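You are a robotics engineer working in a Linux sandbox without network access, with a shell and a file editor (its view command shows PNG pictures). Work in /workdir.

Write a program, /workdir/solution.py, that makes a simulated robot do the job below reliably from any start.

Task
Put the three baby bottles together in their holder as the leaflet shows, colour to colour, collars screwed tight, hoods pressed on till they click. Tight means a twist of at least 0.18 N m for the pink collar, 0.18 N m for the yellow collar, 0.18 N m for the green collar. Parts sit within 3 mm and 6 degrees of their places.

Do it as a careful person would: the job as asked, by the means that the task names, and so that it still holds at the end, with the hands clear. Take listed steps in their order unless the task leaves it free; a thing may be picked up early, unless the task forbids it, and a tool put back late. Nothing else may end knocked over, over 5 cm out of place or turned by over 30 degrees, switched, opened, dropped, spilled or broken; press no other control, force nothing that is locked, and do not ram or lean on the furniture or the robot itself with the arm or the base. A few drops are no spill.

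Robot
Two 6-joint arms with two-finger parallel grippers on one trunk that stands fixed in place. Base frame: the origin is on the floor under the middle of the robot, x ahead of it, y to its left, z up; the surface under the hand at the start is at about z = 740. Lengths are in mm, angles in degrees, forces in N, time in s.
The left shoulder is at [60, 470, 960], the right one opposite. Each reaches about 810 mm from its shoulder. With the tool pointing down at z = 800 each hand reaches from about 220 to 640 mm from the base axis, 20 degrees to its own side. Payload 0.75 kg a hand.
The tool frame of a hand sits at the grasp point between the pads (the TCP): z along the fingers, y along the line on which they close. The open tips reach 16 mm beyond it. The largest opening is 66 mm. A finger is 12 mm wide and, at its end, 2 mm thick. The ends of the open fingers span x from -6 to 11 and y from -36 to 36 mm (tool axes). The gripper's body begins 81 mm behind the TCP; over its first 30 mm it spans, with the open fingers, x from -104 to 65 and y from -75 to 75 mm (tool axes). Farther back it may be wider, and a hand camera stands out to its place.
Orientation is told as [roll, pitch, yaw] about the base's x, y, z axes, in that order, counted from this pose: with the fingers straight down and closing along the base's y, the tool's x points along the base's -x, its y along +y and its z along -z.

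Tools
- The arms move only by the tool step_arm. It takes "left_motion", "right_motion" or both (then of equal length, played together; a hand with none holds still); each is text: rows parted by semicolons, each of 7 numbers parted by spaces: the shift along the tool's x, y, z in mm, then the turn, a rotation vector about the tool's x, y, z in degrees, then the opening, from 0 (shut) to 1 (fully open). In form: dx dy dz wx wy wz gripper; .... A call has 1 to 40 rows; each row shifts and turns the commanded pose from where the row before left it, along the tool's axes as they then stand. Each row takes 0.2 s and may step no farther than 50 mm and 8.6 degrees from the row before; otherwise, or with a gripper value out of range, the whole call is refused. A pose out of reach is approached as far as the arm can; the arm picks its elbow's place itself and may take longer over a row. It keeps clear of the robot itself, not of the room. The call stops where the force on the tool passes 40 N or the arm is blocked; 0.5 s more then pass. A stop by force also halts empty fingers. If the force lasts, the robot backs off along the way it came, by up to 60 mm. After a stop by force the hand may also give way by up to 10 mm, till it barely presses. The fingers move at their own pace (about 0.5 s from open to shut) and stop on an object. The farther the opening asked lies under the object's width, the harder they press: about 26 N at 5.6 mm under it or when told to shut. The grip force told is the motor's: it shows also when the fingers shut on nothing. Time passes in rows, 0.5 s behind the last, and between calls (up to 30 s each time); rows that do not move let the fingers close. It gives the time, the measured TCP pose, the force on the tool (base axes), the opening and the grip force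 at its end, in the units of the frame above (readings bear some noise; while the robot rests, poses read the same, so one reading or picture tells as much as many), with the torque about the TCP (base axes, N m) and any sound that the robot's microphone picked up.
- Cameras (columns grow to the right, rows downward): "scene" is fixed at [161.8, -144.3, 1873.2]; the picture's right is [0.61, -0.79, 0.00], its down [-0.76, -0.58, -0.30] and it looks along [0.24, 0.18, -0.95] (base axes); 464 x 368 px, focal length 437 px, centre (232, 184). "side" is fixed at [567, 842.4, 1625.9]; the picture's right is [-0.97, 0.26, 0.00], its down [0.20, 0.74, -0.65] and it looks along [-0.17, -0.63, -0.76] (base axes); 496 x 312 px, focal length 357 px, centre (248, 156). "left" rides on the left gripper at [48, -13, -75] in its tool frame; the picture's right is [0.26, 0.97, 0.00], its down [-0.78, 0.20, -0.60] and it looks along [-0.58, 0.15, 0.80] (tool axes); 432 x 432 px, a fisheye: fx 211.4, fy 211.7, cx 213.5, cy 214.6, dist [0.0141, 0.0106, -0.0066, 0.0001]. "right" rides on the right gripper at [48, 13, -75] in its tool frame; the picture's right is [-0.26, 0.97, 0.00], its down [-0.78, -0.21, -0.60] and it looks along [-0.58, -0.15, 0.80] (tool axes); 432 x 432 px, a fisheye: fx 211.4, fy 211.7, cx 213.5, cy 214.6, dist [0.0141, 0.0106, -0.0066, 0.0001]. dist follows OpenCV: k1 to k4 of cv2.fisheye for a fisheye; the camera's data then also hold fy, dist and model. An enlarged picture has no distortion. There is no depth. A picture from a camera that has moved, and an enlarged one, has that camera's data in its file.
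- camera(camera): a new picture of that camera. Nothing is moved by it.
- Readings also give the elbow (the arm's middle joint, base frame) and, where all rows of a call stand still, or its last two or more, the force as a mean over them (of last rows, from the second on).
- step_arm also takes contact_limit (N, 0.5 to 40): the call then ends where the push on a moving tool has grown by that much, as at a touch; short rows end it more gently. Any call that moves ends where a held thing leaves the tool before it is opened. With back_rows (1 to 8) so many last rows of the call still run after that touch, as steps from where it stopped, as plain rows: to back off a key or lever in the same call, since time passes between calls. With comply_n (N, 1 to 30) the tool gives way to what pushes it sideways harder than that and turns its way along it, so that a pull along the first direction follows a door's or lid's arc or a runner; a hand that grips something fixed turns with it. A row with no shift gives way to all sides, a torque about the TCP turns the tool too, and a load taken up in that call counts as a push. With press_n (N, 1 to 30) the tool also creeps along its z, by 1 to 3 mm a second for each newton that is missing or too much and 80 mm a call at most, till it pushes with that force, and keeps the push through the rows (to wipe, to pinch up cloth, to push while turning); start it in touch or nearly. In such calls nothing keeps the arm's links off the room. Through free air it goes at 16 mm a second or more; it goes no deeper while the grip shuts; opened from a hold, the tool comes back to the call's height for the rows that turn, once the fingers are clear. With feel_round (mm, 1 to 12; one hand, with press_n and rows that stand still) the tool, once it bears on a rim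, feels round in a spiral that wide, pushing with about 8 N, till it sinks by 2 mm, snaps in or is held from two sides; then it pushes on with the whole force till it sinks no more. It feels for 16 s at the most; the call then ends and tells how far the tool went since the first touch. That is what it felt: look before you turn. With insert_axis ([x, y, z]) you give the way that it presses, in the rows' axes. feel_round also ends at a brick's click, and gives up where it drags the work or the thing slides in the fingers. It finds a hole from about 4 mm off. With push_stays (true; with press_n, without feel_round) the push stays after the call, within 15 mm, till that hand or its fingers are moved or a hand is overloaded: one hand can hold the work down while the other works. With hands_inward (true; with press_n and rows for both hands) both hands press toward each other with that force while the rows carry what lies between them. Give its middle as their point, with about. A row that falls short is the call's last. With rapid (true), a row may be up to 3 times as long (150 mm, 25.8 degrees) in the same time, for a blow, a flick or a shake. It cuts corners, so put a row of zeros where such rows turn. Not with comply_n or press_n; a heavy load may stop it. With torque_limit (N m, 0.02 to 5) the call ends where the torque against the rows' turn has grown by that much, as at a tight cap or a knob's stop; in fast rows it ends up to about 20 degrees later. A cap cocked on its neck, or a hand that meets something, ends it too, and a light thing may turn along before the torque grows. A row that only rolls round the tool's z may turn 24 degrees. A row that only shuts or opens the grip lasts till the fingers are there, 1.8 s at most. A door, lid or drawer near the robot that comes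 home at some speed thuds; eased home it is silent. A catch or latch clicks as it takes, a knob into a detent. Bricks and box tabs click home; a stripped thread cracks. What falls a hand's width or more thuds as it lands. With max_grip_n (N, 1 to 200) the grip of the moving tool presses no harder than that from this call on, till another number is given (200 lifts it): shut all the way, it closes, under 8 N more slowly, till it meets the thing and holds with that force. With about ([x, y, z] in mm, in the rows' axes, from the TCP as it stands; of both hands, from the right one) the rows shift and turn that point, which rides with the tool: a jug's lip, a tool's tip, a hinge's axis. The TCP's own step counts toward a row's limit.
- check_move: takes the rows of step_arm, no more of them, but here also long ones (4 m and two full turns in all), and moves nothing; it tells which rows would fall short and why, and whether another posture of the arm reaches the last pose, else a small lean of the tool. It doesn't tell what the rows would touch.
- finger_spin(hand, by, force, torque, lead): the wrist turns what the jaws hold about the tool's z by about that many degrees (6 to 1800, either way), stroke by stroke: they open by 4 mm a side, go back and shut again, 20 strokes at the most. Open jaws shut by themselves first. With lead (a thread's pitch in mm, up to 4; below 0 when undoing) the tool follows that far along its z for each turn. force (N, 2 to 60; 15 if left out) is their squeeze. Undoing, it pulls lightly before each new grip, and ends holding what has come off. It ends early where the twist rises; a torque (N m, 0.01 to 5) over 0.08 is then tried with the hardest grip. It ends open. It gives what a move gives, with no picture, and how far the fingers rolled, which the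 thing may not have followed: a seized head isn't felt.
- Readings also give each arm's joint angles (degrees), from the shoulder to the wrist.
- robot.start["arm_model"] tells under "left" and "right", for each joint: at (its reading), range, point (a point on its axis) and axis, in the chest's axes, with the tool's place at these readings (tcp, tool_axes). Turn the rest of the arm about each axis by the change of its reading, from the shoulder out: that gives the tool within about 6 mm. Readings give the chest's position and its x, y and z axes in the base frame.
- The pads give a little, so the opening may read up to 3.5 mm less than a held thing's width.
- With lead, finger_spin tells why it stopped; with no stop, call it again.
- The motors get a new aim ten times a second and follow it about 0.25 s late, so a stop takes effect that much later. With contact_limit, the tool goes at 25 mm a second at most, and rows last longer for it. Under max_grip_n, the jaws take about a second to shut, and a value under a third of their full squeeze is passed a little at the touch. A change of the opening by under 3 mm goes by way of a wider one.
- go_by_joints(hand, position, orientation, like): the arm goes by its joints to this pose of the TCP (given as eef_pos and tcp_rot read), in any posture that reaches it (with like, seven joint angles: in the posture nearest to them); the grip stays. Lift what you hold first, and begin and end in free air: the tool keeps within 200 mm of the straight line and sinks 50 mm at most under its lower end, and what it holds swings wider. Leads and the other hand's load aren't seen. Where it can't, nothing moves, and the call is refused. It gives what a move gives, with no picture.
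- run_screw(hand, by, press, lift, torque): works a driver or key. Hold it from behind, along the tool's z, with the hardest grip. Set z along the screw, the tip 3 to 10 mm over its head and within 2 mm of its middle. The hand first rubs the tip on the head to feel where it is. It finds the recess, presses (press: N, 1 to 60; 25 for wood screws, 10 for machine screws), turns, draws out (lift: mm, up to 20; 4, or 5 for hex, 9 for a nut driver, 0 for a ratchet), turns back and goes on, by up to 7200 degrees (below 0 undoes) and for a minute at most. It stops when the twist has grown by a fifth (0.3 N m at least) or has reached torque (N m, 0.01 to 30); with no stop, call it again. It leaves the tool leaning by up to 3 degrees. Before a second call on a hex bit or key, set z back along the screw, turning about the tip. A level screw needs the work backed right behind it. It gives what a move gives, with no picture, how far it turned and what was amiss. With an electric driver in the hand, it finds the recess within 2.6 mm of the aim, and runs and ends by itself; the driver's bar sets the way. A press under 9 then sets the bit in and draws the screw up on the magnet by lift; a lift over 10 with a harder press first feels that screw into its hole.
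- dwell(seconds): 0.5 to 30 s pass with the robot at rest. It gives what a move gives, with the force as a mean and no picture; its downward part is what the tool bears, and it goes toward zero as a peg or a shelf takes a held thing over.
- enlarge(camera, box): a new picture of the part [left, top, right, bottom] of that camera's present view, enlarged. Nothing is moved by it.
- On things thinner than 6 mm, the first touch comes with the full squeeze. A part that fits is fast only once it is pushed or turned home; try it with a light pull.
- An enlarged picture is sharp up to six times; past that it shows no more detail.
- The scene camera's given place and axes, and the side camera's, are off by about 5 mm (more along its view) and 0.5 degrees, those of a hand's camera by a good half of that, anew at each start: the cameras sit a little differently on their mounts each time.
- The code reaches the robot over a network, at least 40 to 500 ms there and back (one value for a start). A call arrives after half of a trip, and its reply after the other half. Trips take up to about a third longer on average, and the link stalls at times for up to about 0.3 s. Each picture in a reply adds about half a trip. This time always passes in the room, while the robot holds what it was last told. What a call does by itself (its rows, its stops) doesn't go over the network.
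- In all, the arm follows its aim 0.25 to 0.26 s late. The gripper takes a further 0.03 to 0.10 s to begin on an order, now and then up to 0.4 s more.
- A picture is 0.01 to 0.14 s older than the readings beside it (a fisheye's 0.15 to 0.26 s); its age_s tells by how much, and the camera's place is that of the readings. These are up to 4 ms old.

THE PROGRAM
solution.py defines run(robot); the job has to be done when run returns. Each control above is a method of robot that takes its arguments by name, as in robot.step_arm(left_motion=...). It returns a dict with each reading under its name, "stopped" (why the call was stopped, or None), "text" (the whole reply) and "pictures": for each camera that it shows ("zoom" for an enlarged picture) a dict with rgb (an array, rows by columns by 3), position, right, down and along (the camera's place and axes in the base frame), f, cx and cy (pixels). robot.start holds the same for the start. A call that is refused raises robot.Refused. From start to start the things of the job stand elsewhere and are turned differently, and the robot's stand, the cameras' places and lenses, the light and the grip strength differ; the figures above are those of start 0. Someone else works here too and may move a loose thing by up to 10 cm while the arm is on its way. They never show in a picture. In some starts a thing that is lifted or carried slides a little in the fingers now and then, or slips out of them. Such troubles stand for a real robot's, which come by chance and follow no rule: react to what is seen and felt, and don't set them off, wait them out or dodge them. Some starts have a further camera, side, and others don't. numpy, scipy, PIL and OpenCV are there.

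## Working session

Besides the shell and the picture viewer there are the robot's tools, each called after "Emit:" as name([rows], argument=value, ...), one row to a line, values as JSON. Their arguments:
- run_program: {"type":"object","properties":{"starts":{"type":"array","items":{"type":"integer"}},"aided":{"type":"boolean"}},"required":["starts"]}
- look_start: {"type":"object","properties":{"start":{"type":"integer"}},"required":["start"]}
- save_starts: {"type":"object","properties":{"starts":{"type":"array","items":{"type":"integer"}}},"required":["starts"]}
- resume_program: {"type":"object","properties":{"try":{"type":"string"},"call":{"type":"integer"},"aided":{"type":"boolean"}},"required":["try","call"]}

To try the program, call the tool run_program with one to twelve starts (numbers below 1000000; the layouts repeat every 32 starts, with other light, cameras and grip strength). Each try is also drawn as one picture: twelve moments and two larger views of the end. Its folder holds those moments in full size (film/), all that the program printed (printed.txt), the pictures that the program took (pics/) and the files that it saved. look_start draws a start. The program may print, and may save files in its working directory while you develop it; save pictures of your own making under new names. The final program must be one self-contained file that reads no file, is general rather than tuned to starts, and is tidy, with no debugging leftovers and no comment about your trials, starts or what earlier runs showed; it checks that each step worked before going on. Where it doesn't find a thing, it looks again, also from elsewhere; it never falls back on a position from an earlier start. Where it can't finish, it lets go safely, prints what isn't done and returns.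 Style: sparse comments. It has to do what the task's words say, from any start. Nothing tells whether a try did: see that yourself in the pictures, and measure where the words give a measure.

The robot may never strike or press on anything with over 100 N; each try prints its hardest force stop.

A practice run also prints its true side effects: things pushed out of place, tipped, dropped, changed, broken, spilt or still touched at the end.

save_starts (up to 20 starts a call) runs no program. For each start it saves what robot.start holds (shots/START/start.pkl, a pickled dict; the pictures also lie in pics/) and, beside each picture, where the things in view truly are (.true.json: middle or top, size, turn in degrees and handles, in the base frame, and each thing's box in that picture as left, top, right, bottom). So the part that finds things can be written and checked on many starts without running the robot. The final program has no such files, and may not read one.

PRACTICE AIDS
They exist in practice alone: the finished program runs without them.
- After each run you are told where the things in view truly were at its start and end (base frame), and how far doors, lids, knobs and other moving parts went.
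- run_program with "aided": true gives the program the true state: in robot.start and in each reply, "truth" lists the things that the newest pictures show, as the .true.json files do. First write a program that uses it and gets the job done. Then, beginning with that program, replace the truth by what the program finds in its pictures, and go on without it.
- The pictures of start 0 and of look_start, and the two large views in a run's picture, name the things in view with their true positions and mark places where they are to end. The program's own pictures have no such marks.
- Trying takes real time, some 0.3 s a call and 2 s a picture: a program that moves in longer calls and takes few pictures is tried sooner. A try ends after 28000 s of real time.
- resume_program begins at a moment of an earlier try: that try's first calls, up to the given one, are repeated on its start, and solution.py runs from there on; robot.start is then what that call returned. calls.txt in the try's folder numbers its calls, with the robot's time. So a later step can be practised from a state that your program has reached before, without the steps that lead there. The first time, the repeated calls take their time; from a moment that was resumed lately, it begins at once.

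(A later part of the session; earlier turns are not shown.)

```bash
cd /workdir; wc -l src/*.py; cat dev/build.sh; cat dev/sub.py; ls runs | tail -20
```

```text
  182 src/a_geo.py
  164 src/b_view.py
  149 src/b_w_find.py
  282 src/c_arm.py
  321 src/d_world.py
  180 src/e_plan.py
  519 src/f_job.py
 1797 total
#!/bin/bash
# build.sh [experiment file]
cd /workdir
cat src/*.py dev/dbg.py ${1:-dev/main_dbg.py} > solution.py; python3 -m py_compile solution.py
def sub(f,a,b):
    f='/workdir/src/'+{'G':'a_geo.py','V':'b_view.py','F':'b_w_find.py','A':'c_arm.py','W':'d_world.py','P':'e_plan.py','J':'f_job.py'}[f]
    s=open(f).read(); assert s.count(a)==1,(f,s.count(a),a); open(f,'w').write(s.replace(a,b))
def between(f,a,z,b):
    f='/workdir/src/'+{'G':'a_geo.py','V':'b_view.py','F':'b_w_find.py','A':'c_arm.py','W':'d_world.py','P':'e_plan.py','J':'f_job.py'}[f]
    s=open(f).read(); assert s.count(a)==1,(f,s.count(a),a); i=s.index(a); j=s.index(z,i+1) if z else len(s); open(f,'w').write(s[:i]+b+s[j:])
020_start3
020_start4
020_start5
020_start6
020_start7
020_start8
020_start9
021_start3
022_start3
023_start3
024_start0
024_start3
024_start5
024_start8
025_start33
025_start34
025_start37
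025_start39
025_start41
025_start42
```

```bash
cd /workdir; cat src/f_job.py
```

```text
# ---------------------------------------------------------------- the job

PARKED = {'left': np.array([85, -45, 135, 0, 85, 0.0]), 'right': np.array([-15, -45, 135, 0, 85, 0.0])}
OUTLOOKS = {'left': (((400, 200), 0, 0), ((380, 60), 15, 70), ((440, 380), 10, -70), ((380, 500), 0, 0)),
            'right': (((420, -150), 10, -70), ((360, -20), 15, 60), ((380, -200), 0, 0))}
THREAD_TURN, THREAD_PITCH, COLLAR_DROP = 546.0, 4.0, 6.0
TIGHT = 0.22


class Job:
    def __init__(self, robot):
        self.world = World(robot)
        self.out, self.tight, self.unsure, self.target = set(self.world.arms), set(), [], None

    # getting about

    def park(self, arm):
        if arm in self.out:
            arm.move(route(arm, *arm.pose_at(PARKED[arm.side]), self.world.ground()))
            self.out.remove(arm)

    def travel(self, arm, p, R):
        for other in self.world.arms:
            if other is not arm:
                self.park(other)
        self.out.add(arm)
        arm.move(route(arm, p, R, self.world.ground()), rest=1)

    def withdraw(self, arm, height):
        """Straight up as far as the arm's reach allows, then leaning."""
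        p, R = arm.pose()
        steps = np.arange(height, 0, -3)
        straight = steps[np.argmax(arm.margin(p + UP * steps[:, None], R) > 0.5)]
        path = arm.line(p + UP * straight, R, 12)
        if straight < height:
            path += arm.line(*raised(arm, p, R, p[2] + height), 12, (p + UP * straight, R))
        arm.move(path, rest=1)

    def look_at(self, point, tried):
        """Look at a point from a side that isn't among the tried headings."""
        R = tool(TILTS[:6, None], HEADINGS)
        p = point + UP * 95 - heading(HEADINGS) * 60
        seen = sum((20 * ramp(angle(heading(HEADINGS), heading(way)), 80, 0) for way in tried), 0)
        ground = self.world.ground()
        crowd = ground.cost(p[:, None] + hand_points(OPEN) @ np.swapaxes(R, -1, -2))
        cost = np.array([strain(arm, p, R) + seen + crowd for arm in self.world.arms])
        side, tilt, way = np.unravel_index(cost.argmin(), cost.shape)
        tried.append(HEADINGS[way])
        arm = self.world.arms[side]
        self.travel(arm, p[way], R[tilt, way])
        return arm, self.world.look(arm)

    # finding the parts

    def look_round(self, arm, shift=0.0):
        for (x, y), tilt, yaw in OUTLOOKS[arm.side]:
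            p = np.array([x, y + shift, 950.0])
            self.travel(arm, p, tool(tilt, bearing(p - arm.shoulder)) @ rot_z(-yaw))
            yield self.world.look(arm)

    def survey(self, needed):
        """Find the needed parts: from above, then with the hand cameras, which this also calibrates."""
        world = self.world
        for attempt in range(3):
            for arm in world.arms:
                self.park(arm)
            above = world.look_from_above()
            for arm in world.arms[::-1]:
                if arm.doubt() > 0.6 or any(part.state == 'lost' for part in needed):
                    for view in self.look_round(arm, (0, 40, -40)[attempt]):
                        if view.placed and attempt:
                            world.follow_holder(view, arm)
                            world.search(view, arm, fallen=True, least=0.3)
            world.observe(above, world.scene)
            world.clutter.add(above, world.standing(), world.plate())
            if all(arm.doubt() < 0.6 for arm in world.arms) and all(part.state != 'lost' for part in needed):
                return

    def examine(self, part):
        """See from close by how a part rests."""
        arm, view = self.look_at(part.middle, [])
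        if view.placed:
            part.state = 'lost'
            self.world.search(view, arm, fallen=True, least=0.3)
        part.examined = True

    def tell_bottles_apart(self):
        """Give each loose bottle the colour of its band; gives the pairs of bottle and stack."""
        bottles = [part for part in self.world.having('loose') if part.kind == 'bottle']
        free = [i for i, stack in enumerate(self.world.stacks) if len(stack) == 1]
        tried = {bottle: [] for bottle in bottles}
        for _ in range(3 * len(bottles)):
            bottle = min(bottles, key=lambda part: np.diff(np.sort(part.votes))[-1] + 0.2 * len(tried[part]))
            if np.diff(np.sort(bottle.votes))[-1] > 0.5 or bottle.state != 'loose':
                break
            self.look_at(bottle.p + bottle.axis * 80, tried[bottle])
        order = max(itertools.permutations(free, len(bottles)),
                    key=lambda order: sum(bottle.votes[i] for bottle, i in zip(bottles, order)))
        return [(bottle, self.world.stacks[i]) for bottle, i in zip(bottles, order)]

    # taking and putting

    def confirm(self, arm, part):
        """Look at a part that is about to be gripped."""
        world = self.world
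        view = world.look(arm)
        solid, support = fit([view], part, world.standing(), 5, 6 * (part.lean > 2), (14, 10, 7, 5, 3, 2, 2))
        note('confirm %.2f %.2f' % (view.support.get(part, 0), support), solid.p - part.p, round(solid.lean))  #DBG
        if support > max(0.45, view.support.get(part, 0) + (0.1 if part.lean < 2 else -0.05)):
            part.put(solid, [1, 1, 1], 'fitted' if part.state == 'fitted' else 'loose')
        elif view.support.get(part, 0) < 0.4:
            part.state = 'lost' if part.state == 'loose' else part.state
            raise Trouble("the %s isn't where it was" % part)

    def take(self, arm, part, tilt):
        world, kind = self.world, part.kind
        turns, cost = grasps(arm, part, world.ground(column(world, part)), 15)
        way, planned, above = cost[tilt].argmin(), part.at(part.p), approach_height(part)
        note('TAKE', part, part.p, round(part.lean), arm.side, 'tilt', TILTS[tilt], 'way', HEADINGS[way], 'cost %.1f' % cost[tilt, way])  #DBG

        def grasp():
            R = align(planned.axis, part.axis) @ turns[tilt, way]
            return grip_point(part) + part.axis * toe(kind, TILTS[tilt]) - R @ pad(kind), R

        p, R = grasp()
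        arm.grip = 1.0
        self.travel(arm, *raised(arm, p, R, p[2] + above))
        self.confirm(arm, part)
        if norm(part.middle - planned.middle) > 15 or angle(part.axis, planned.axis) > 20:
            raise Changed('the %s has moved' % part)
        arm.grip = opening(kind) / OPEN
        part.shunned += (R,)
        self.descend(arm, *grasp(), above)
        for _ in range(3):
            self.confirm(arm, part)
            arm.settle(*grasp(), pad(kind), 1.0)
            arm.set_grip(0)
            p, R = arm.pose()
            note('grip', arm.width, R.T @ (grasp()[0] - p), truth_near(part.p, 25))  #DBG
            if -5 < arm.width - 2 * GRIPS[kind].radius < 2:
                break
            arm.set_grip(opening(kind))
        else:
            raise Trouble('the grip on the %s is wrong' % part)
        arm.held, part.state, part.shunned = part, 'held', ()
        arm.set_hold(part.at(part.p + R[:, 1] * (R[:, 1] @ (p - grip_point(part)))))
        self.withdraw(arm, 15 + (self.rise_off(part) if part.p[2] > TABLE + 5 else 0))

    def rise_off(self, part):
        stacked = any(norm(stack[0].p[:2] - part.p[:2]) < 20 for stack in self.world.stacks)
        return SEATS[part.kind].clear if stacked else 0

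    def descend(self, arm, p, R, height):
        """Come down onto a pose from over it, in stages so short that a touch stays light."""
        over = raised(arm, p, R, p[2] + height)
        path = arm.line(*over, 8) if norm(over[0] - arm.pose()[0]) > 1.5 else []
        for z in np.linspace(height, 0, int(height / 20) + 2)[1:]:
            stage = raised(arm, p, R, p[2] + z) if z else (p, R)
            arm.move(path + arm.line(*stage, 9, over))
            path, over = [], stage
            if norm(arm.pose()[0] - stage[0]) > 7:
                raise Trouble('the %s hand is blocked' % arm.side)

    def put(self, arm, stack, spot):
        """Lower the held part onto its stack, or onto a spot on the table, and let go."""
        world, part = self.world, arm.held
        seat = Seat(0, 4, 8, 3) if spot else SEATS[part.kind]
        goal = (lambda: spot) if spot else (lambda: seated(part, stack))
        turns, cost = grasps(arm, goal(), world.ground([] if spot else stack), seat.clear + 6)
        tilt = tilt_in_hand(arm)
        turned = turns[tilt, cost[tilt].argmin()]
        note('PUT', part, goal().p, 'tilt', TILTS[tilt], 'way', HEADINGS[cost[tilt].argmin()], 'cost %.1f' % cost[tilt].min())  #DBG

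        def pose(lift):
            R = align(turned @ arm.hold[1][:, 2], UP) @ turned
            return goal().p + UP * lift - R @ arm.hold[0], R

        def height():
            return arm.load().p[2] - goal().p[2]

        self.travel(arm, *pose(seat.clear + 6))
        view = world.look(arm)
        if not spot and max(view.support.get(below, 0) for below in stack) < 0.4:
            raise Trouble("the %s isn't where it was" % stack[-1])
        if spot and any(not apart(spot, other) for other in world.standing()):
            raise Trouble('the place for the %s is taken' % part)
        if norm((pose(0)[0] - arm.pose()[0])[:2]) > 3:
            arm.move(arm.line(*pose(seat.clear + 6), 6))
        arm.heard, miss = '', np.zeros(3)
        clicks = part.kind == 'hood' and not spot
        for attempt in range(7):
            arm.move(arm.line(*pose(seat.entry + 3), 8))
            if not spot:
                mouth = arm.hold[0] + arm.hold[1][:, 2] * 42 * (part.kind == 'vent')
                world.look(arm)
                p, R = pose(seat.entry + 3)
                arm.settle(p + miss, R, mouth, 1.5 if part.kind == 'vent' else 0.8)
            for lift in (seat.entry - 7, 0) if seat.entry > 10 else (0,):
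                p, R = pose(lift)
                arm.follow(arm.line(p + miss * (lift > 0 or seat.entry < 10), R, 3, arm.pose_at(arm.centre)), push=0)
                if height() > lift + 4:
                    break
            else:
                arm.press(seat.push)
                if clicks and not arm.clicked():
                    arm.press(seat.push + 7)
            note('down', arm.load().p - goal().p, arm.force, arm.heard)  #DBG
            if arm.clicked() if clicks else height() < 2.8:
                break
            off = (arm.load().p - goal().p) * [1, 1, 0]
            miss = -0.5 * unit(off) * min(norm(off), 3) if norm(off) > 1.5 else 1.5 * heading(137.5 * attempt)
            arm.ease_off()
            world.loosen(stack[1:] if stack else [], 1.0)
        else:
            raise Trouble('the %s would not go down' % part)
        arm.ease_off()
        placed = arm.load()
        self.let_go(arm, opening(part.kind))
        if spot:
            part.put(Solid(part.kind, part.colour, np.r_[placed.p[:2], TABLE]), [1.5, 1.5, 0.7])
        else:
            part.put(goal(), [1.2, 1.2, 0.7], 'fitted')
            world.loosen(stack[1:], 1.0, 0.3)
            world.loosen([each[0] for each in world.stacks], 0.5, 0.1)
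            stack.append(part)
        self.withdraw(arm, approach_height(part))

    def let_go(self, arm, width=OPEN):
        arm.held = None
        arm.set_grip(width)

    def inspect(self, stack, arm=None):
        """See that the top part of a stack sits straight in its place; else count it as loose again."""
        world, part, tried = self.world, stack[-1], []
        others = [other for other in world.standing() if other is not part]
        views = [world.look(arm) if arm else self.look_at(part.middle + UP * 10, tried)[1]]
        while True:
            goal = seated(part, stack[:-1])
            goal.p -= UP * COLLAR_DROP * (part in self.tight)
            _, straight = fit(views, goal, others, [1, 1, 0.5], 0.5, (4, 3, 2, 2))
            solid, support = fit(views, goal, others, [2, 2, 2], 1 if part.kind == 'hood' else 3, (12, 8, 5, 3, 2, 2))
            off = solid.middle - goal.middle
            note('inspect', part, '%.2f' % support, off, '%.1f' % solid.lean, '%.2f' % straight, truth_near(part.p, 25))  #DBG
            within = solid.lean < 4.5 and norm(off[:2]) < 3 and abs(off[2]) < 2.5
            if max(support, straight) > 0.45 and (within or straight > support - 0.02):
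                return
            if len(views) == 3:
                break
            views.append(self.look_at(part.middle + UP * 10, tried)[1])
        if part in self.tight:
            self.tight.remove(part)
        else:
            stack.pop().put(solid, [2, 2, 2], 'loose' if support > 0.45 else 'lost')
            self.unsure.append(stack)
        raise Trouble("the %s doesn't sit right" % part)

    # screwing

    def plan_stroke(self, stack, tips, span):
        """Arm, tilt and run of headings for turning the collar clockwise by up to span degrees."""
        ground, ways = self.world.ground(stack), np.arange(0, -720, -6)
        R = tool(TILTS[:7, None], ways)
        p = tips - R @ [TIP_X, 0, TIP_Z]
        crowd = np.tile(ground.cost(p[:, :60, None] + hand_points(OPEN) @ np.swapaxes(R[:, :60], -1, -2)), 2)
        options = []
        for arm in self.world.arms:
            q = arm.joints_for(p, R)
            margin = np.minimum(arm.margin(p, R), arm.margin(p + UP * 12, R))
            fine = (margin > 2) & (crowd < 14) & (np.abs(q[..., 3]) < 60)
            cost = strain(arm, p, R) + crowd
            for tilt, first in zip(*np.nonzero(fine[:, :60])):
                steps = np.argmin(np.r_[fine[tilt, first:first + int(span / 6) + 2], False]) - 1
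                if steps > 1:
                    worth = min(steps * 6, span) / (6 + cost[tilt, first:first + steps + 1].mean())
                    options.append((worth, arm, TILTS[tilt], ways[first], min(steps * 6, span)))
        if not options:
            raise Trouble('no hand can turn the %s' % stack[-1])
        return max(options, key=lambda option: option[0])[1:]

    def grip_collar(self, stack, over_foot, span):
        """Grip the collar with the fingertips that far over its foot; gives the arm and the degrees it can turn."""
        world, collar = self.world, stack[-1]
        arm, tilt, way, span = self.plan_stroke(stack, collar.p + UP * over_foot, span)
        tip = np.array([TIP_X if tilt else 1.5, 0, TIP_Z])
        R = tool(tilt, way)
        note('STROKE', collar, collar.p, arm.side, 'tilt', tilt, 'way', way, 'span', span)  #DBG

        def pose():
            return collar.p + UP * (over_foot + 5 * np.sin(np.radians(tilt))) - R @ tip, R

        p0, R0 = arm.pose()
        if norm(p0 - pose()[0]) < 25 and arm.grip == 1 and self.is_clear(arm, pose()[0], R, stack):
            arm.move(self.round_about(arm, *pose(), tip), rest=1)
        else:
            arm.grip = 1.0
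            self.travel(arm, *raised(arm, *pose(), TABLE + 185))
            self.confirm(arm, collar)
            self.descend(arm, *pose(), TABLE + 185 - pose()[0][2])
        self.confirm(arm, collar)
        arm.settle(*pose(), tip, 0.8)
        arm.set_grip(0)
        note('collar grip', arm.width, arm.pose()[0] - pose()[0], truth_near(collar.p, 25))  #DBG
        if not 41 < arm.width < 56:
            raise Trouble('the grip on the %s is wrong' % collar)
        return arm, span

    def round_about(self, arm, p, R, tip):
        """Joint positions that turn the open hand round the collar to a pose."""
        p0, R0 = arm.pose()
        tilts = angle(R0[:, 2], -UP), angle(R[:, 2], -UP)
        ways = np.array([bearing(R0[:, 1]), bearing(R[:, 1])]) - 90
        rolls = arm.q[5], arm.joints_for(p, R)[5]
        ways[1] += 360 * np.round((ways[0] - (rolls[1] - rolls[0]) - ways[1]) / 360)
        s = eased(int(max(abs(ways[1] - ways[0]), 1.5 * abs(tilts[1] - tilts[0])) / 6) + 3)
        turns = tool(tilts[0] + s[:, 0] * (tilts[1] - tilts[0]), ways[0] + s[:, 0] * (ways[1] - ways[0]))
        return list(arm.joints_for((1 - s) * (p0 + R0 @ tip) + s * (p + R @ tip) - turns @ tip, turns))

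    def is_clear(self, arm, p, R, stack):
        path = np.array(self.round_about(arm, p, R, np.array([TIP_X, 0, TIP_Z])))
        X = np.array([at + hand_points(OPEN) @ turned.T for at, turned in map(arm.pose_at, path)])
        return np.minimum(path - JOINT_LO, JOINT_HI - path).min() > 0.5 and self.world.ground(stack).cost(X).max() < 16

    def twist(self, arm, degrees, pace, torque, lead=0.0):
        """Turn the gripped collar about its own axis, pressing on; gives the degrees turned and the reason of a stop."""
        p, R = arm.pose()
        centre = p + R @ [TIP_X if angle(R[:, 2], -UP) > 3 else 1.5, 0, TIP_Z]
        a = np.linspace(0, degrees, int(degrees / pace) + 2)[1:]
        path = arm.joints_for(centre + rot_z(-a) @ (p - centre) - UP * a[:, None] * lead / 360, rot_z(-a) @ R)
        stopped = arm.follow(path, push=arm.push, rest=3, torque_limit=torque)
        turned = (bearing(R[:, 1]) - bearing(arm.pose()[1][:, 1]) + 20) % 360 - 20
        note('twist', degrees, 'turned %.0f' % turned, 'F', arm.force, 'T', np.round(arm.torque * 100), arm.pose()[0] + arm.pose()[1] @ R.T @ (centre - p) - centre, stopped and stopped[:60])  #DBG
        return turned, stopped

    def unhand(self, arm, stack, turned):
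        collar = stack[-1]
        arm.ease_off()
        arm.set_grip(OPEN)
        collar.p = np.r_[collar.p[:2], max(collar.p[2] - turned * THREAD_PITCH / 360, TABLE + SEATS['collar'].height - COLLAR_DROP)]
        self.world.loosen(stack[1:], 1.0, 0.2)
        self.world.loosen([each[0] for each in self.world.stacks], 0.5, 0.1)

    def screw(self, stack):
        """Run the collar down and tighten it, pressing so that the bottle can't spin in its ring."""
        collar, left, load = stack[-1], THREAD_TURN - 10, 32.0
        while left > 25:
            arm, span = self.grip_collar(stack, 5, min(left, 290))
            arm.press(11)
            turned, stopped = self.twist(arm, span, 8, 0.15, THREAD_PITCH)
            self.unhand(arm, stack, turned)
            left -= max(turned, 25)
        for _ in range(14):
            arm, span = self.grip_collar(stack, 18.5, 70)
            if not (arm.press(14) or arm.press(20, 2)):
                note('pressed', arm.push, arm.force, arm.width)  #DBG
                arm.press(np.clip(20 + load - arm.force[2], 20, 36), 3)
            note('pressed', arm.push, arm.force, arm.width)  #DBG
            turned, stopped = self.twist(arm, span, 2.5, TIGHT)
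            held_fast = 'torque' in stopped if stopped else abs(arm.torque[2]) > TIGHT - 0.01
            load += -2 if stopped else 1.5
            self.unhand(arm, stack, turned)
            if held_fast:
                self.tight.add(collar)
                self.withdraw(arm, 42)
                return self.inspect(stack, arm)
        raise Trouble('the %s would not get tight' % collar)

    # the order of work

    def pairs(self, kind):
        """The loose parts of a kind with the stacks that they go on."""
        if kind == 'bottle':
            return self.tell_bottles_apart()
        parts = [part for part in self.world.having('loose') if part.kind == kind]
        stacks = [stack for stack in self.world.stacks if len(stack) == ORDER.index(kind) + 1]
        return [(part, stack) for part in parts for stack in stacks if part.colour in (None, stack[0].colour)]

    def choose(self, kind, planner):
        """The next part, its stack and its move."""
        pairs = self.pairs(kind)
        if not pairs:
            raise Trouble('found no %s' % kind)
        cost = {(part, stack[0]): min(planner.direct(part, stack).cost, planner.taking(part).min() + 20) for part, stack in pairs}
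        count = min(len({key[k] for key in cost}) for k in (0, 1))
        chosen = min((some for some in itertools.combinations(cost, count) if all(len(set(keys)) == count for keys in zip(*some))),
                     key=lambda some: sum(map(cost.get, some)))
        part, stack = min((pair for pair in pairs if (pair[0], pair[1][0]) in chosen), key=lambda pair: planner.taking(pair[0]).min())
        return part, stack, planner.next_move(part, stack)

    def clear_away(self, parts, planner):
        """Bring one of the parts to a free place, if that can be done."""
        for part in parts:
            move = planner.aside(part)
            if move.cost < IMPOSSIBLE:
                self.target = None
                self.take(move.arm, part, move.tilt)
                self.deliver(move.arm, move.spot)
                return True
        return False

    def deliver(self, arm, spot):
        self.put(arm, self.target, spot)
        if not spot:
            self.inspect(self.target, arm)

    def step(self):
        """Do the next thing that the leaflet asks for; gives False when all is done."""
        world = self.world
        while self.unsure:
            stack = self.unsure.pop()
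            if len(stack) > 1:
                self.inspect(stack)
        for stack in world.stacks:
            if len(stack) == 5 and stack[-1] not in self.tight:
                self.screw(stack)
                return True
        done = min(len(stack) for stack in world.stacks) - 1
        if done == len(ORDER):
            return False
        kind = ORDER[done]
        needed = [part for part in world.having('lost') if part.kind in ('ring', kind)]
        if needed:
            self.survey(needed)
        for part in world.having('loose'):
            if part.kind == kind and not part.examined:
                self.examine(part)
                return True
        planner = Planner(world)
        if kind == 'bottle' and self.clear_away(planner.shut_in_later(), planner):
            return True
        part, self.target, move = self.choose(kind, planner)
        if self.clear_away(planner.in_the_way(part), planner):
            return True
        if move.cost > IMPOSSIBLE:
            part.examined = False
            raise Trouble('no hand can bring the %s to its place' % part)
        self.take(move.arm, part, move.tilt)
        self.deliver(move.arm, move.spot)
        return True

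    def free_hands(self):
        for arm in self.out:
            arm.ease_off()
            if not arm.held:
                self.let_go(arm, max(arm.width + 14, 50))
            self.withdraw(arm, 60)

    def set_aside(self, arm):
        key = self.world.arms.index(arm), tilt_in_hand(arm)
        spots = sorted(Planner(self.world).spots(arm.held), key=lambda option: option[1][key])
        if not spots or spots[0][1][key] > IMPOSSIBLE:
            raise Trouble('there is no place for the %s' % arm.held)
        self.put(arm, None, spots[0][0])

    def recover(self, trouble):
        """After a step has failed: get clear, see how things stand, and deal with what a hand still holds."""
        world = self.world
        self.free_hands()
        holding = [arm for arm in world.arms if arm.held]
        if holding or isinstance(trouble, Dropped):
            for arm in world.arms:
                self.park(arm)
            world.look_from_above()
        if isinstance(trouble, Dropped):
            self.unsure = list(world.stacks)
        for arm in holding:
            part, key = arm.held, (world.arms.index(arm), tilt_in_hand(arm))
            part.failures += 1
            if self.target and part.failures % 2 and Planner(world).putting(part, self.target)[key] < 20:
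                self.deliver(arm, None)
            else:
                self.unsure += [self.target] if self.target else []
                self.set_aside(arm)

    def work(self):
        trouble, patience = None, 20
        for count in range(120):
            try:
                if not count:
                    self.survey(self.world.parts)
                if trouble:
                    self.recover(trouble)
                trouble = None
                if not self.step():
                    return
            except Changed as change:
                print('Planning anew: %s.' % change)
                note('CHANGED', change)  #DBG
            except Trouble as error:
                print('Trying again: %s.' % error)
                note('TROUBLE', error)  #DBG
                trouble, patience = error, patience - 1
                if not patience:
                    return

    def missing(self):
        for stack in self.world.stacks:
            if len(stack) == 5 and stack[-1] not in self.tight:
                yield 'tightening the %s' % stack[-1]
            yield from ('fitting the %s %s' % (stack[0].colour, kind) for kind in ORDER[len(stack) - 1:])

    def run(self):
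        refusals = Trouble, self.world.robot.Refused
        try:
            self.work()
        except refusals as error:
            print('Stopping: %s' % error)
        missing = list(self.missing())
        if missing:
            with suppress(*refusals):
                self.free_hands()
        for arm in self.world.arms:
            if arm.held:
                with suppress(*refusals):
                    self.set_aside(arm)
            with suppress(*refusals):
                self.park(arm)
        print('Not done: %s.' % ', '.join(missing) if missing else 'All three bottles are assembled.')
```

```bash
cd /workdir; cat src/a_geo.py src/c_arm.py
```

```text
"""Assemble three baby bottles in their holder: bottles, vent tubes, teats, collars, hoods."""
import itertools
from collections import namedtuple
from contextlib import suppress

import cv2
import numpy as np
from scipy import ndimage
from scipy.linalg import block_diag
from scipy.spatial.transform import Rotation

TABLE = 740.0
UP = np.array([0.0, 0.0, 1.0])
DOWN = np.diag([-1.0, 1.0, -1.0])
COLOURS = ('pink', 'yellow', 'green')
ORDER = ('bottle', 'vent', 'teat', 'collar', 'hood')

# Where a part is gripped: height over its foot, radius there, and how far the fingertips reach past that point.
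Grip = namedtuple('Grip', 'height radius depth')
GRIPS = {'bottle': Grip(97, 20, 7), 'vent': Grip(60, 19.4, 3.5), 'teat': Grip(10.5, 13.6, 4),
         'collar': Grip(10.5, 27, 6), 'hood': Grip(18, 26.5, 9)}
# Where it goes: its foot over the table, how far above that it enters and is clear, and the push that seats it.
Seat = namedtuple('Seat', 'height entry clear push')
SEATS = {'bottle': Seat(12, 26, 26, 5), 'vent': Seat(60, 14, 56, 4), 'teat': Seat(124, 5, 8, 3),
         'collar': Seat(111, 15.5, 51, 6), 'hood': Seat(122.5, 7.5, 40, 17)}


# ---------------------------------------------------------------- geometry

def unit(v):
    return v / (np.linalg.norm(v, axis=-1, keepdims=True) + 1e-12)


def norm(v):
    return np.linalg.norm(v, axis=-1)


def ramp(x, lo, hi):
    return np.clip((x - lo) / (hi - lo), 0, 1)


def turn(v):
    """Rotation matrix of a rotation vector in degrees."""
    return Rotation.from_rotvec(np.radians(v).reshape(-1, 3)).as_matrix().reshape(*np.shape(v), 3)


def turn_of(R):
    return np.degrees(Rotation.from_matrix(R).as_rotvec())


def rot_y(a):
    return turn(np.multiply.outer(a, [0.0, 1.0, 0.0]))


def rot_z(a):
    return turn(np.multiply.outer(a, UP))


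def angle(a, b):
    return np.degrees(np.arccos(np.clip(np.sum(a * b, -1), -1, 1)))


def align(a, b):
    """The shortest rotation that takes direction a to direction b."""
    axis = np.cross(a, b)
    if norm(axis) < 1e-6:
        axis = np.cross(a, [0.6, 0.8, 0.0])
    return turn(unit(axis) * angle(a, b))


def heading(a):
    a = np.radians(a)
    return np.stack([np.cos(a), np.sin(a), 0 * a], -1)


def bearing(v):
    return np.degrees(np.arctan2(v[..., 1], v[..., 0]))


def eased(count):
    """Shares of a way, one a row, that start and end gently."""
    return (1 - np.cos(np.pi * np.arange(1, count + 1) / count))[:, None] / 2


class Shape:
    """A solid of revolution; the profile (r, z) runs from the axis outward, up and back."""

    def __init__(self, profile):
        self.profile = p = np.array(profile, float)
        self.sides = np.roll(p, -1, 0) - p
        self.normals = unit(self.sides[:, ::-1] * [1, -1])
        self.radius, self.height = p.max(0)
        self.span = np.hypot(self.radius, self.height / 2)
        mask = np.zeros((int(self.height * 4) + 9, int(self.radius * 4) + 9), np.uint8)
        corners = np.where(p[:, :1] == 0, p - [2, 0], p) + [0, 1]
        cv2.fillPoly(mask, [np.round(corners * 64).astype(np.int32)], 1, shift=4)
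        self.mask = cv2.erode(mask, np.ones((3, 3), np.uint8)) > 0
        self.skin = np.vstack([heading(np.linspace(0, 360, int(3 * r) + 2)) * r + UP * z for a, side in zip(p, self.sides)
                               for r, z in np.linspace(a, a + side, int(norm(side) / 2) + 2)])

    def contains(self, P):
        i = np.clip((P[..., 2] + 1) * 4 + 0.5, 0, self.mask.shape[0] - 1).astype(int)
        j = np.clip(np.hypot(P[..., 0], P[..., 1]) * 4 + 0.5, 0, self.mask.shape[1] - 1).astype(int)
        return self.mask[i, j]

    def outline(self, eye, step):
        """Rows of point, tangent and outward normal along the contours seen from eye."""
        rho, facing = np.hypot(eye[0], eye[1]) + 1e-6, np.arctan2(eye[1], eye[0])
        rows = []
        for (r, z), side, before, n in zip(self.profile, self.sides, np.roll(self.normals, 1, 0), self.normals):
            if r > 0 and before[0] * n[1] > before[1] * n[0]:
                a = np.linspace(0, 2 * np.pi, max(12, int(2 * np.pi * r / step)), endpoint=False)
                sight = np.c_[rho * np.cos(a) - r, np.full(len(a), eye[2] - z)]
                a = a[(sight @ before) * (sight @ n) < 0] + facing
                c, s, one, m = np.cos(a), np.sin(a), np.ones(len(a)), before + n
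                rows.append(np.c_[r * c, r * s, z * one, -s, c, 0 * one, m[0] * c, m[0] * s, m[1] * one])
            count = int(norm(side) / step + 0.5)
            if n[0] > 0.05 and count:
                limb = (n[0] * r - n[1] * (eye[2] - z)) / (n[0] * rho)
                q = [r, z] + side * ((np.arange(count) + 0.5) / count)[:, None]
                for a in facing + np.arccos(limb) * np.array([1, -1]) if abs(limb) < 1 else ():
                    plane = np.array([[np.cos(a), np.sin(a), 0], UP])
                    rows.append(np.c_[q @ plane, np.tile(np.r_[side @ plane, n @ plane], (count, 1))])
        return np.vstack(rows)


SHAPES = {
    'ring': Shape([(0, 12), (33, 12), (33, 36.5), (32, 37.8), (29, 37.8), (27.8, 36.2), (27.8, 13), (0, 13)]),
    'plate': Shape([(0, 0), (24, 0), (24, 12), (0, 12)]),
    'bottle': Shape([(0, 0), (25, 0), (27, 2), (27, 75), (25.5, 81), (20.5, 87), (20, 92), (20, 99),
                     (19.3, 104), (17, 104), (17, 88), (0, 88)]),
    'vent': Shape([(0, 0), (4.4, 0), (4.4, 39), (14.5, 48), (14.5, 54), (19.4, 54), (19.4, 63), (9, 63),
                   (9, 68), (0, 68)]),
    'teat': Shape([(0, 0), (19.5, 0), (19.5, 2.5), (13.5, 2.5), (13.7, 11), (11.9, 17), (7.9, 21), (5.3, 25),
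                   (5.2, 29), (5.7, 33.3), (4.2, 36.8), (0, 38.2)]),
    'collar': Shape([(22, 0), (26.8, 0), (27, 14.5), (25, 17.5), (23, 17.5), (23, 23.5), (21.8, 24.8),
                     (14.6, 24.8), (14.6, 22.5), (22, 22.5)]),
    'hood': Shape([(0, 0), (26.5, 0), (26.5, 28), (24.3, 38.6), (19.2, 45.3), (13.9, 47.4), (8, 48.7), (0, 49)]),
}
RING_PITCH = 88.0


class Solid:
    """A shape with a colour at a pose; p is the middle of its foot."""
    shunned = ()

    def __init__(self, kind, colour, p, R=None):
        self.kind, self.colour, self.shape = kind, colour, SHAPES[kind]
        self.p = np.array(p, float)
        self.R = np.eye(3) if R is None else R

    @property
    def axis(self):
        return self.R[:, 2]

    @property
    def middle(self):
        return self.p + self.axis * self.shape.height / 2

    @property
    def tint(self):
        return {'bottle': 'white', 'vent': 'blue', 'teat': 'amber'}.get(self.kind, self.colour)

    def at(self, p, R=None):
        return Solid(self.kind, self.colour, p, self.R if R is None else R)

    @property
    def lean(self):
        return angle(self.axis, UP)

    def skin(self, every=1):
        return self.p + self.shape.skin[::every] @ self.R.T

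    def hides(self, X, eye):
        span = self.shape.span
        sight = unit(eye - X)
        t = np.sum((self.middle - X) * sight, 1)
        near = (norm(X + t[:, None] * sight - self.middle) < span) & (t > -span)
        if near.any():
            ts = np.maximum(t[near, None] + np.linspace(-span, span, int(span * 1.5)), 1.5)
            near[near] = self.shape.contains((X[near, None] + ts[..., None] * sight[near, None] - self.p) @ self.R).any(1)
        return near


# ---------------------------------------------------------------- arms

UPPER_ARM, FOREARM, HAND, CRANK = 305.9, 300.0, 200.0, 11.31
JOINT_LO = np.array([-150, -95, 24, -100, 10, -168])
JOINT_HI = np.array([150, 70.5, 168, 100, 120, 168])
STIFFNESS = np.array([0.75, 4.63, 3.96, 1.36, 0.65, 0.18])  # N m per degree
ROW_STEP = np.array([4.5, 4.5, 5, 8, 7, 8])
OPEN = 66.0
TIP_X, TIP_Z = 3.2, 15.3
CAMERA_PLAY = np.array([0.35, 0.35, 0.35, 0.08, 0.08, 0.08])


class Trouble(Exception):
    """A step did not work."""


class Dropped(Trouble):
    """A part has left the fingers."""


class Changed(Exception):
    """Things aren't as a step was planned for."""


def finger_edges(width):
    """Outline rows of both fingertips in the tool frame."""
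    rows = []
    for a, b, normal, count in (((7, 0, 15), (-0.7, 0, 15), (0, -1, 1), 6),
                                ((-2.3, 0, 12), (-10.1, 0, -25), (-1, -1, 0), 12),
                                ((8.6, 2.7, 12), (13.4, 12.8, -12), (1, 0, 1), 12)):
        points = np.linspace(a, b, count) + [0, width / 2, 0]
        rows.append(np.c_[points, np.tile(np.r_[np.subtract(b, a), normal], (count, 1))])
    rows = np.vstack(rows)
    return np.vstack([rows, rows * np.tile([1, -1, 1], 3)])


# z, least x, greatest x and thickness along a finger
FINGER = np.array([(15.3, -1.7, 8, 1.5), (5, -3.8, 10, 6), (-8, -6.5, 12.7, 11.5), (-22, -9.5, 15.5, 17),
                   (-40, -13, 21, 25), (-55, -16, 32, 36), (-78, -16, 32, 36)])


def hand_points(width):
    """Points on the fingers, the gripper's body, its camera, its motor and the wrist, in the tool frame."""
    slices = np.vstack([FINGER, (FINGER[1:] + FINGER[:-1]) / 2])
    points = [(x, side * (width / 2 + t), z) for z, lo, hi, thick in slices
              for x in (lo, (lo + hi) / 2, hi) for t in (0, thick) for side in (1, -1)]
    points += itertools.product(range(-30, 31, 15), range(-75, 76, 15), (-81,))
    points += itertools.product((45, 55, 65), range(-30, 31, 12), (-70,))
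    points += itertools.product(range(-104, -40, 15), range(-26, 27, 13), (-93,))
    points += itertools.product((-104, -35, 35, 65), (-30, 0, 30), (-112, -130))
    points += itertools.product((-40, 0, 40), (-40, 0, 40), (-160, -200))
    return np.array(points, float)


class Arm:
    """One arm: its kinematics, its calibration against the cameras, and motion that allows for joint friction."""

    def __init__(self, robot, side, estimate):
        self.robot, self.side, self.estimate = robot, side, estimate
        self.sign = 1 if side == 'left' else -1
        self.shoulder = np.round(np.add(robot.start['arm_model'][side]['point'][1], robot.start['chest position']), -1)
        # joint offsets, sag, base shift and lean, camera shift and turn
        sigma = [1.2, 0.8, 0.8, 3, 2, 3.5] + [0.3, 0.3, 0.2] + [5, 5, 3, 0.3, 0.3] + [3, 3, 3, 0.25, 0.25, 0.25]
        self.index = estimate.add(0, sigma)
        self.grip, self.held, self.heard, self.knows_fingers = 1.0, None, '', False
        self.read(robot.start)
        self.planned = self.centre = self.command = self.q
        self.slack, self.push = np.zeros(6), None
        picture = View(robot.start['pictures'][side])
        self.mount = np.array([48, -12.5 * self.sign, -75]), self.forward(self.q)[1].T @ picture.R

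    # kinematics as the motors read them

    def chain(self, q):
        """Joint axes, points on them, and the tool's pose."""
        base = rot_z(q[0])
        fore = base @ rot_y(q[1] + q[2])
        wrist = fore @ rot_z(q[3]) @ rot_y(q[4])
        elbow = self.shoulder + UPPER_ARM * (base @ rot_y(q[1] + CRANK))[:, 2]
        centre = elbow + FOREARM * fore[:, 2]
        axes = np.array([UP, base[:, 1], base[:, 1], fore[:, 2], wrist[:, 1], wrist[:, 2]])
        points = np.array([self.shoulder, self.shoulder, elbow, centre, centre, centre])
        return axes, points, centre + HAND * wrist[:, 2], wrist @ rot_z(q[5])

    def forward(self, q):
        return self.chain(q)[2:]

    def inverse(self, p, R):
        w = p - HAND * R[..., 2] - self.shoulder
        reach, lean = norm(w), angle(unit(w), UP)
        bend = np.arccos(np.clip((reach ** 2 - UPPER_ARM ** 2 - FOREARM ** 2) / (2 * UPPER_ARM * FOREARM), -1, 1))
        upper = lean - np.degrees(np.arctan2(FOREARM * np.sin(bend), UPPER_ARM + FOREARM * np.cos(bend)))
        fore = upper + np.degrees(bend)
        M = np.swapaxes(rot_z(bearing(w)) @ rot_y(fore), -1, -2) @ R
        wrist = np.arctan2(M[..., 1, 2], M[..., 0, 2]), np.arccos(M[..., 2, 2]), np.arctan2(M[..., 2, 1], -M[..., 2, 0])
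        return np.stack([bearing(w), upper - CRANK, fore - upper + CRANK, *np.degrees(wrist)], -1)

    # kinematics as they truly are

    @staticmethod
    def loads(q):
        upper, fore, hand = np.sin(np.radians([q[..., 1] + CRANK, q[..., 1] + q[..., 2], q[..., 1] + q[..., 2] + q[..., 4]]))
        return np.stack([upper + 0.6 * fore + 0.2 * hand, fore + 0.3 * hand, hand], -1)

    def joint_error(self, q, k):
        error = np.zeros_like(q) + k[:6]
        error[..., [1, 2, 4]] += k[6:9] * self.loads(q)
        return error

    def pose_at(self, q, k=None):
        k = self.estimate.x[self.index] if k is None else k
        p, R = self.forward(q + self.joint_error(q, k))
        lean = turn([k[12], k[13], 0])
        return self.shoulder + k[9:12] + lean @ (p - self.shoulder), lean @ R

    def pose(self):
        return self.pose_at(self.q)

    def joints_for(self, p, R):
        k = self.estimate.x[self.index]
        lean = turn([k[12], k[13], 0])
        q = self.inverse(self.shoulder + (p - self.shoulder - k[9:12]) @ lean, lean.T @ R)
        return q - self.joint_error(q, k)

    def margin(self, p, R):
        """Degrees left to the nearest joint limit; below zero where the pose is out of reach."""
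        q = self.joints_for(p, R)
        return np.minimum(q - JOINT_LO, JOINT_HI - q).min(-1)

    def camera(self, k):
        """The camera's pose, and how it shifts and turns with each calibration entry."""
        p, R = self.pose_at(self.q, k)
        eye = p + R @ (self.mount[0] + k[14:17])
        axes, points, _, _ = self.chain(self.q + self.joint_error(self.q, k))
        joints = np.c_[np.radians(np.cross(axes, eye - points)), axes]
        level, none = np.eye(3)[:2], np.zeros((3, 3))
        ways = np.vstack([joints, joints[[1, 2, 4]] * self.loads(self.q)[:, None], np.c_[np.eye(3), none],
                          np.c_[np.radians(np.cross(level, eye - self.shoulder)), level], np.c_[R.T, none], np.c_[none, R.T]])
        return eye, R @ turn(k[17:20]) @ self.mount[1], ways.T

    def doubt(self):
        """Degrees by which the camera's direction is uncertain."""
        ways = self.camera(self.estimate.x[self.index])[2][3:]
        return np.sqrt(np.trace(ways @ self.estimate.P[np.ix_(self.index, self.index)] @ ways.T))

    def levers(self, q, point):
        """Millimetres that a point of the tool moves per radian of each joint."""
        axes, points, p, R = self.chain(q + self.joint_error(q, self.estimate.x[self.index]))
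        return np.cross(axes, p + R @ point - points)

    def cover(self, view):
        """Mark the pixels that this hand's own fingers hide."""
        p, R = self.pose()
        for side, pair in itertools.product((1, -1), zip(FINGER, FINGER[1:])):
            corners = [(x, side * (self.width / 2 + t), z) for z, lo, hi, thick in pair for x in (lo, hi) for t in (0, thick)]
            hull = cv2.convexHull(np.round(view.project(p + np.array(corners) @ R.T)).astype(np.int32))
            cv2.fillConvexPoly(view.blind, hull, 1)
        view.blind[int(view.c[1] + 0.8 * view.f[1]):] = 1
        view.blind = cv2.dilate(view.blind, np.ones((5, 5), np.uint8))

    def load(self):
        """The held part where it is now."""
        p, R = self.pose()
        return self.held.at(p + R @ self.hold[0], R @ self.hold[1])

    def set_hold(self, solid):
        p, R = self.pose()
        self.hold = R.T @ (solid.p - p), R.T @ solid.R

    # motion

    def read(self, reply):
        R = Rotation.from_euler('xyz', reply[self.side + '_tcp_rot'], degrees=True).as_matrix() @ DOWN
        self.q = self.inverse(np.array(reply[self.side + '_eef_pos']), R)
        self.width = reply[self.side + '_width']
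        self.force = np.array(reply.get(self.side + '_mean force', reply[self.side + '_contact_force']))
        self.torque = np.array(reply[self.side + '_torque'])
        self.heard += str(reply.get('heard', ''))
        return reply

    def aim(self, q, slack, push=0.0):
        """The command under which the joints rest at q and push down; slack is the way each last moved."""
        reach = UPPER_ARM * np.sin(np.radians(q[1] + CRANK)) + FOREARM * np.sin(np.radians(q[1] + q[2]))
        sag = np.array([0, 0.21 - 0.00275 * reach, -0.47, 0, 0, 0])
        friction = np.array([0.08, 0.05 + 0.0017 * reach, 0.35, 0.1, 0.19, 0.1])
        bend = -self.levers(q, UP * 12)[:, 2] * push / 1000 / STIFFNESS if push else 0
        return q + sag + slack * friction + bend

    def send(self, rows, **options):
        text = ';'.join(' '.join('%.3f' % v for v in row) for row in rows)
        stopped = self.read(self.robot.step_arm(**{self.side + '_motion': text}, **options))['stopped']
        if stopped:
            self.planned, self.push = self.q, None
        # the joints wander round a centre, so after a short move only part of a miss is lasting
        lasting = 0.55 + 0.4 * ramp(np.abs(self.planned - self.centre), 0.5, 6) if self.push is None else 1.0
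        self.centre = self.planned + lasting * (self.q - self.planned)
        if self.held and self.grip == 0 and self.width < 0.6 * 2 * GRIPS[self.held.kind].radius:
            part, self.held = self.held, None
            part.state = 'lost'
            raise Dropped('the %s slipped out of the fingers' % part)
        return stopped

    def follow(self, path, push=None, rest=0, **options):
        """Run along joint positions, one a row, in free air or pushing down (N); gives the reason of a stop."""
        if self.push is None:
            self.planned, self.command = self.centre, self.aim(self.centre, self.slack)
        rows, pushes = [], np.zeros(len(path)) + (0 if push is None else push)
        self.push = None if push is None else pushes[-1]
        for q, force in zip(path, pushes):
            self.slack = np.where(np.abs(q - self.planned) > 0.02, np.sign(q - self.planned), self.slack)
            self.slack[1:3] = 1 if force else self.slack[1:3]
            p, R = self.forward(self.command)
            self.planned, self.command = q, self.aim(q, self.slack, force)
            p1, R1 = self.forward(self.command)
            parts = int(max(norm(p1 - p) / 49, norm(turn_of(R.T @ R1)) / 8.5)) + 1
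            part = turn_of(R.T @ R1) / parts
            rows += [[*((R @ turn(part * i)).T @ (p1 - p) / parts), *part, self.grip] for i in range(parts)]
        rows += [[0, 0, 0, 0, 0, 0, self.grip]] * rest
        for i in range(0, len(rows), 40):
            stopped = self.send(rows[i:i + 40], **options)
            if stopped:
                return stopped
        return None

    def move(self, path, **options):
        stopped = self.follow(path, **options)
        if stopped:
            raise Trouble('the %s arm was stopped: %s' % (self.side, stopped))

    def press(self, force, rows=4):
        """Push straight down from where the tool is."""
        self.planned = self.q
        if self.push is not None:
            self.slack[1:3] = 0
        return self.follow([self.q] * rows, np.linspace(self.push or 0, force, rows + 1)[1:], rest=3 * (force > 0))

    def ease_off(self):
        if self.push is not None:
            self.press(0)

    def line(self, p, R, pace=25.0, start=None):
        """Joint positions along a straight line of the true tool."""
        p0, R0 = start or self.pose()
        swing = turn_of(R @ R0.T)
        s = eased(int(1.4 * max(norm(p - p0) / pace, norm(swing) / 7)) + 1)
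        return list(self.joints_for(p0 + s * (p - p0), turn(s * swing) @ R0))

    def shifted(self, offset, pace=25.0):
        p, R = self.pose()
        return self.line(p + offset, R, pace)

    @staticmethod
    def swing(q0, q1):
        return list(q0 + eased(int(1.4 * np.max(np.abs(q1 - q0) / ROW_STEP)) + 1) * (q1 - q0))

    def settle(self, p, R, point, within):
        """Creep until a point of the tool is where the pose puts it; small steps are left to the freer joints."""
        for attempt in range(5):
            p1, R1 = self.pose_at(self.centre)
            off, askew = p + R @ point - p1 - R1 @ point, norm(turn_of(R @ R1.T))
            if attempt == 4 or (norm(off * [1, 1, 0.6]) < within and askew < 1.5):
                note('settled', attempt, off, round(askew, 1))  #DBG
                return
            if attempt and norm(off) > 6:
                raise Trouble('the %s hand is blocked' % self.side)
            if norm(off) > 3 or askew >= 1.5:
                self.move(self.line(p, R, 6))
                continue
            J = np.radians(self.levers(self.q, point))
            spread = J * np.array([1, 1, 0, 2, 4, 0])[:, None]
            step = spread @ np.linalg.solve(J.T @ spread + np.eye(3), off)
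            self.move([self.centre + step * (np.abs(step) * norm(J) > 0.25)])

    def clicked(self):
        return 'snap' in self.heard or 'click' in self.heard

        self.grip = float(np.clip(opening / OPEN, 0, 1))
        self.planned = self.centre if self.push is None else self.planned
        self.send([[0, 0, 0, 0, 0, 0, self.grip]])
```

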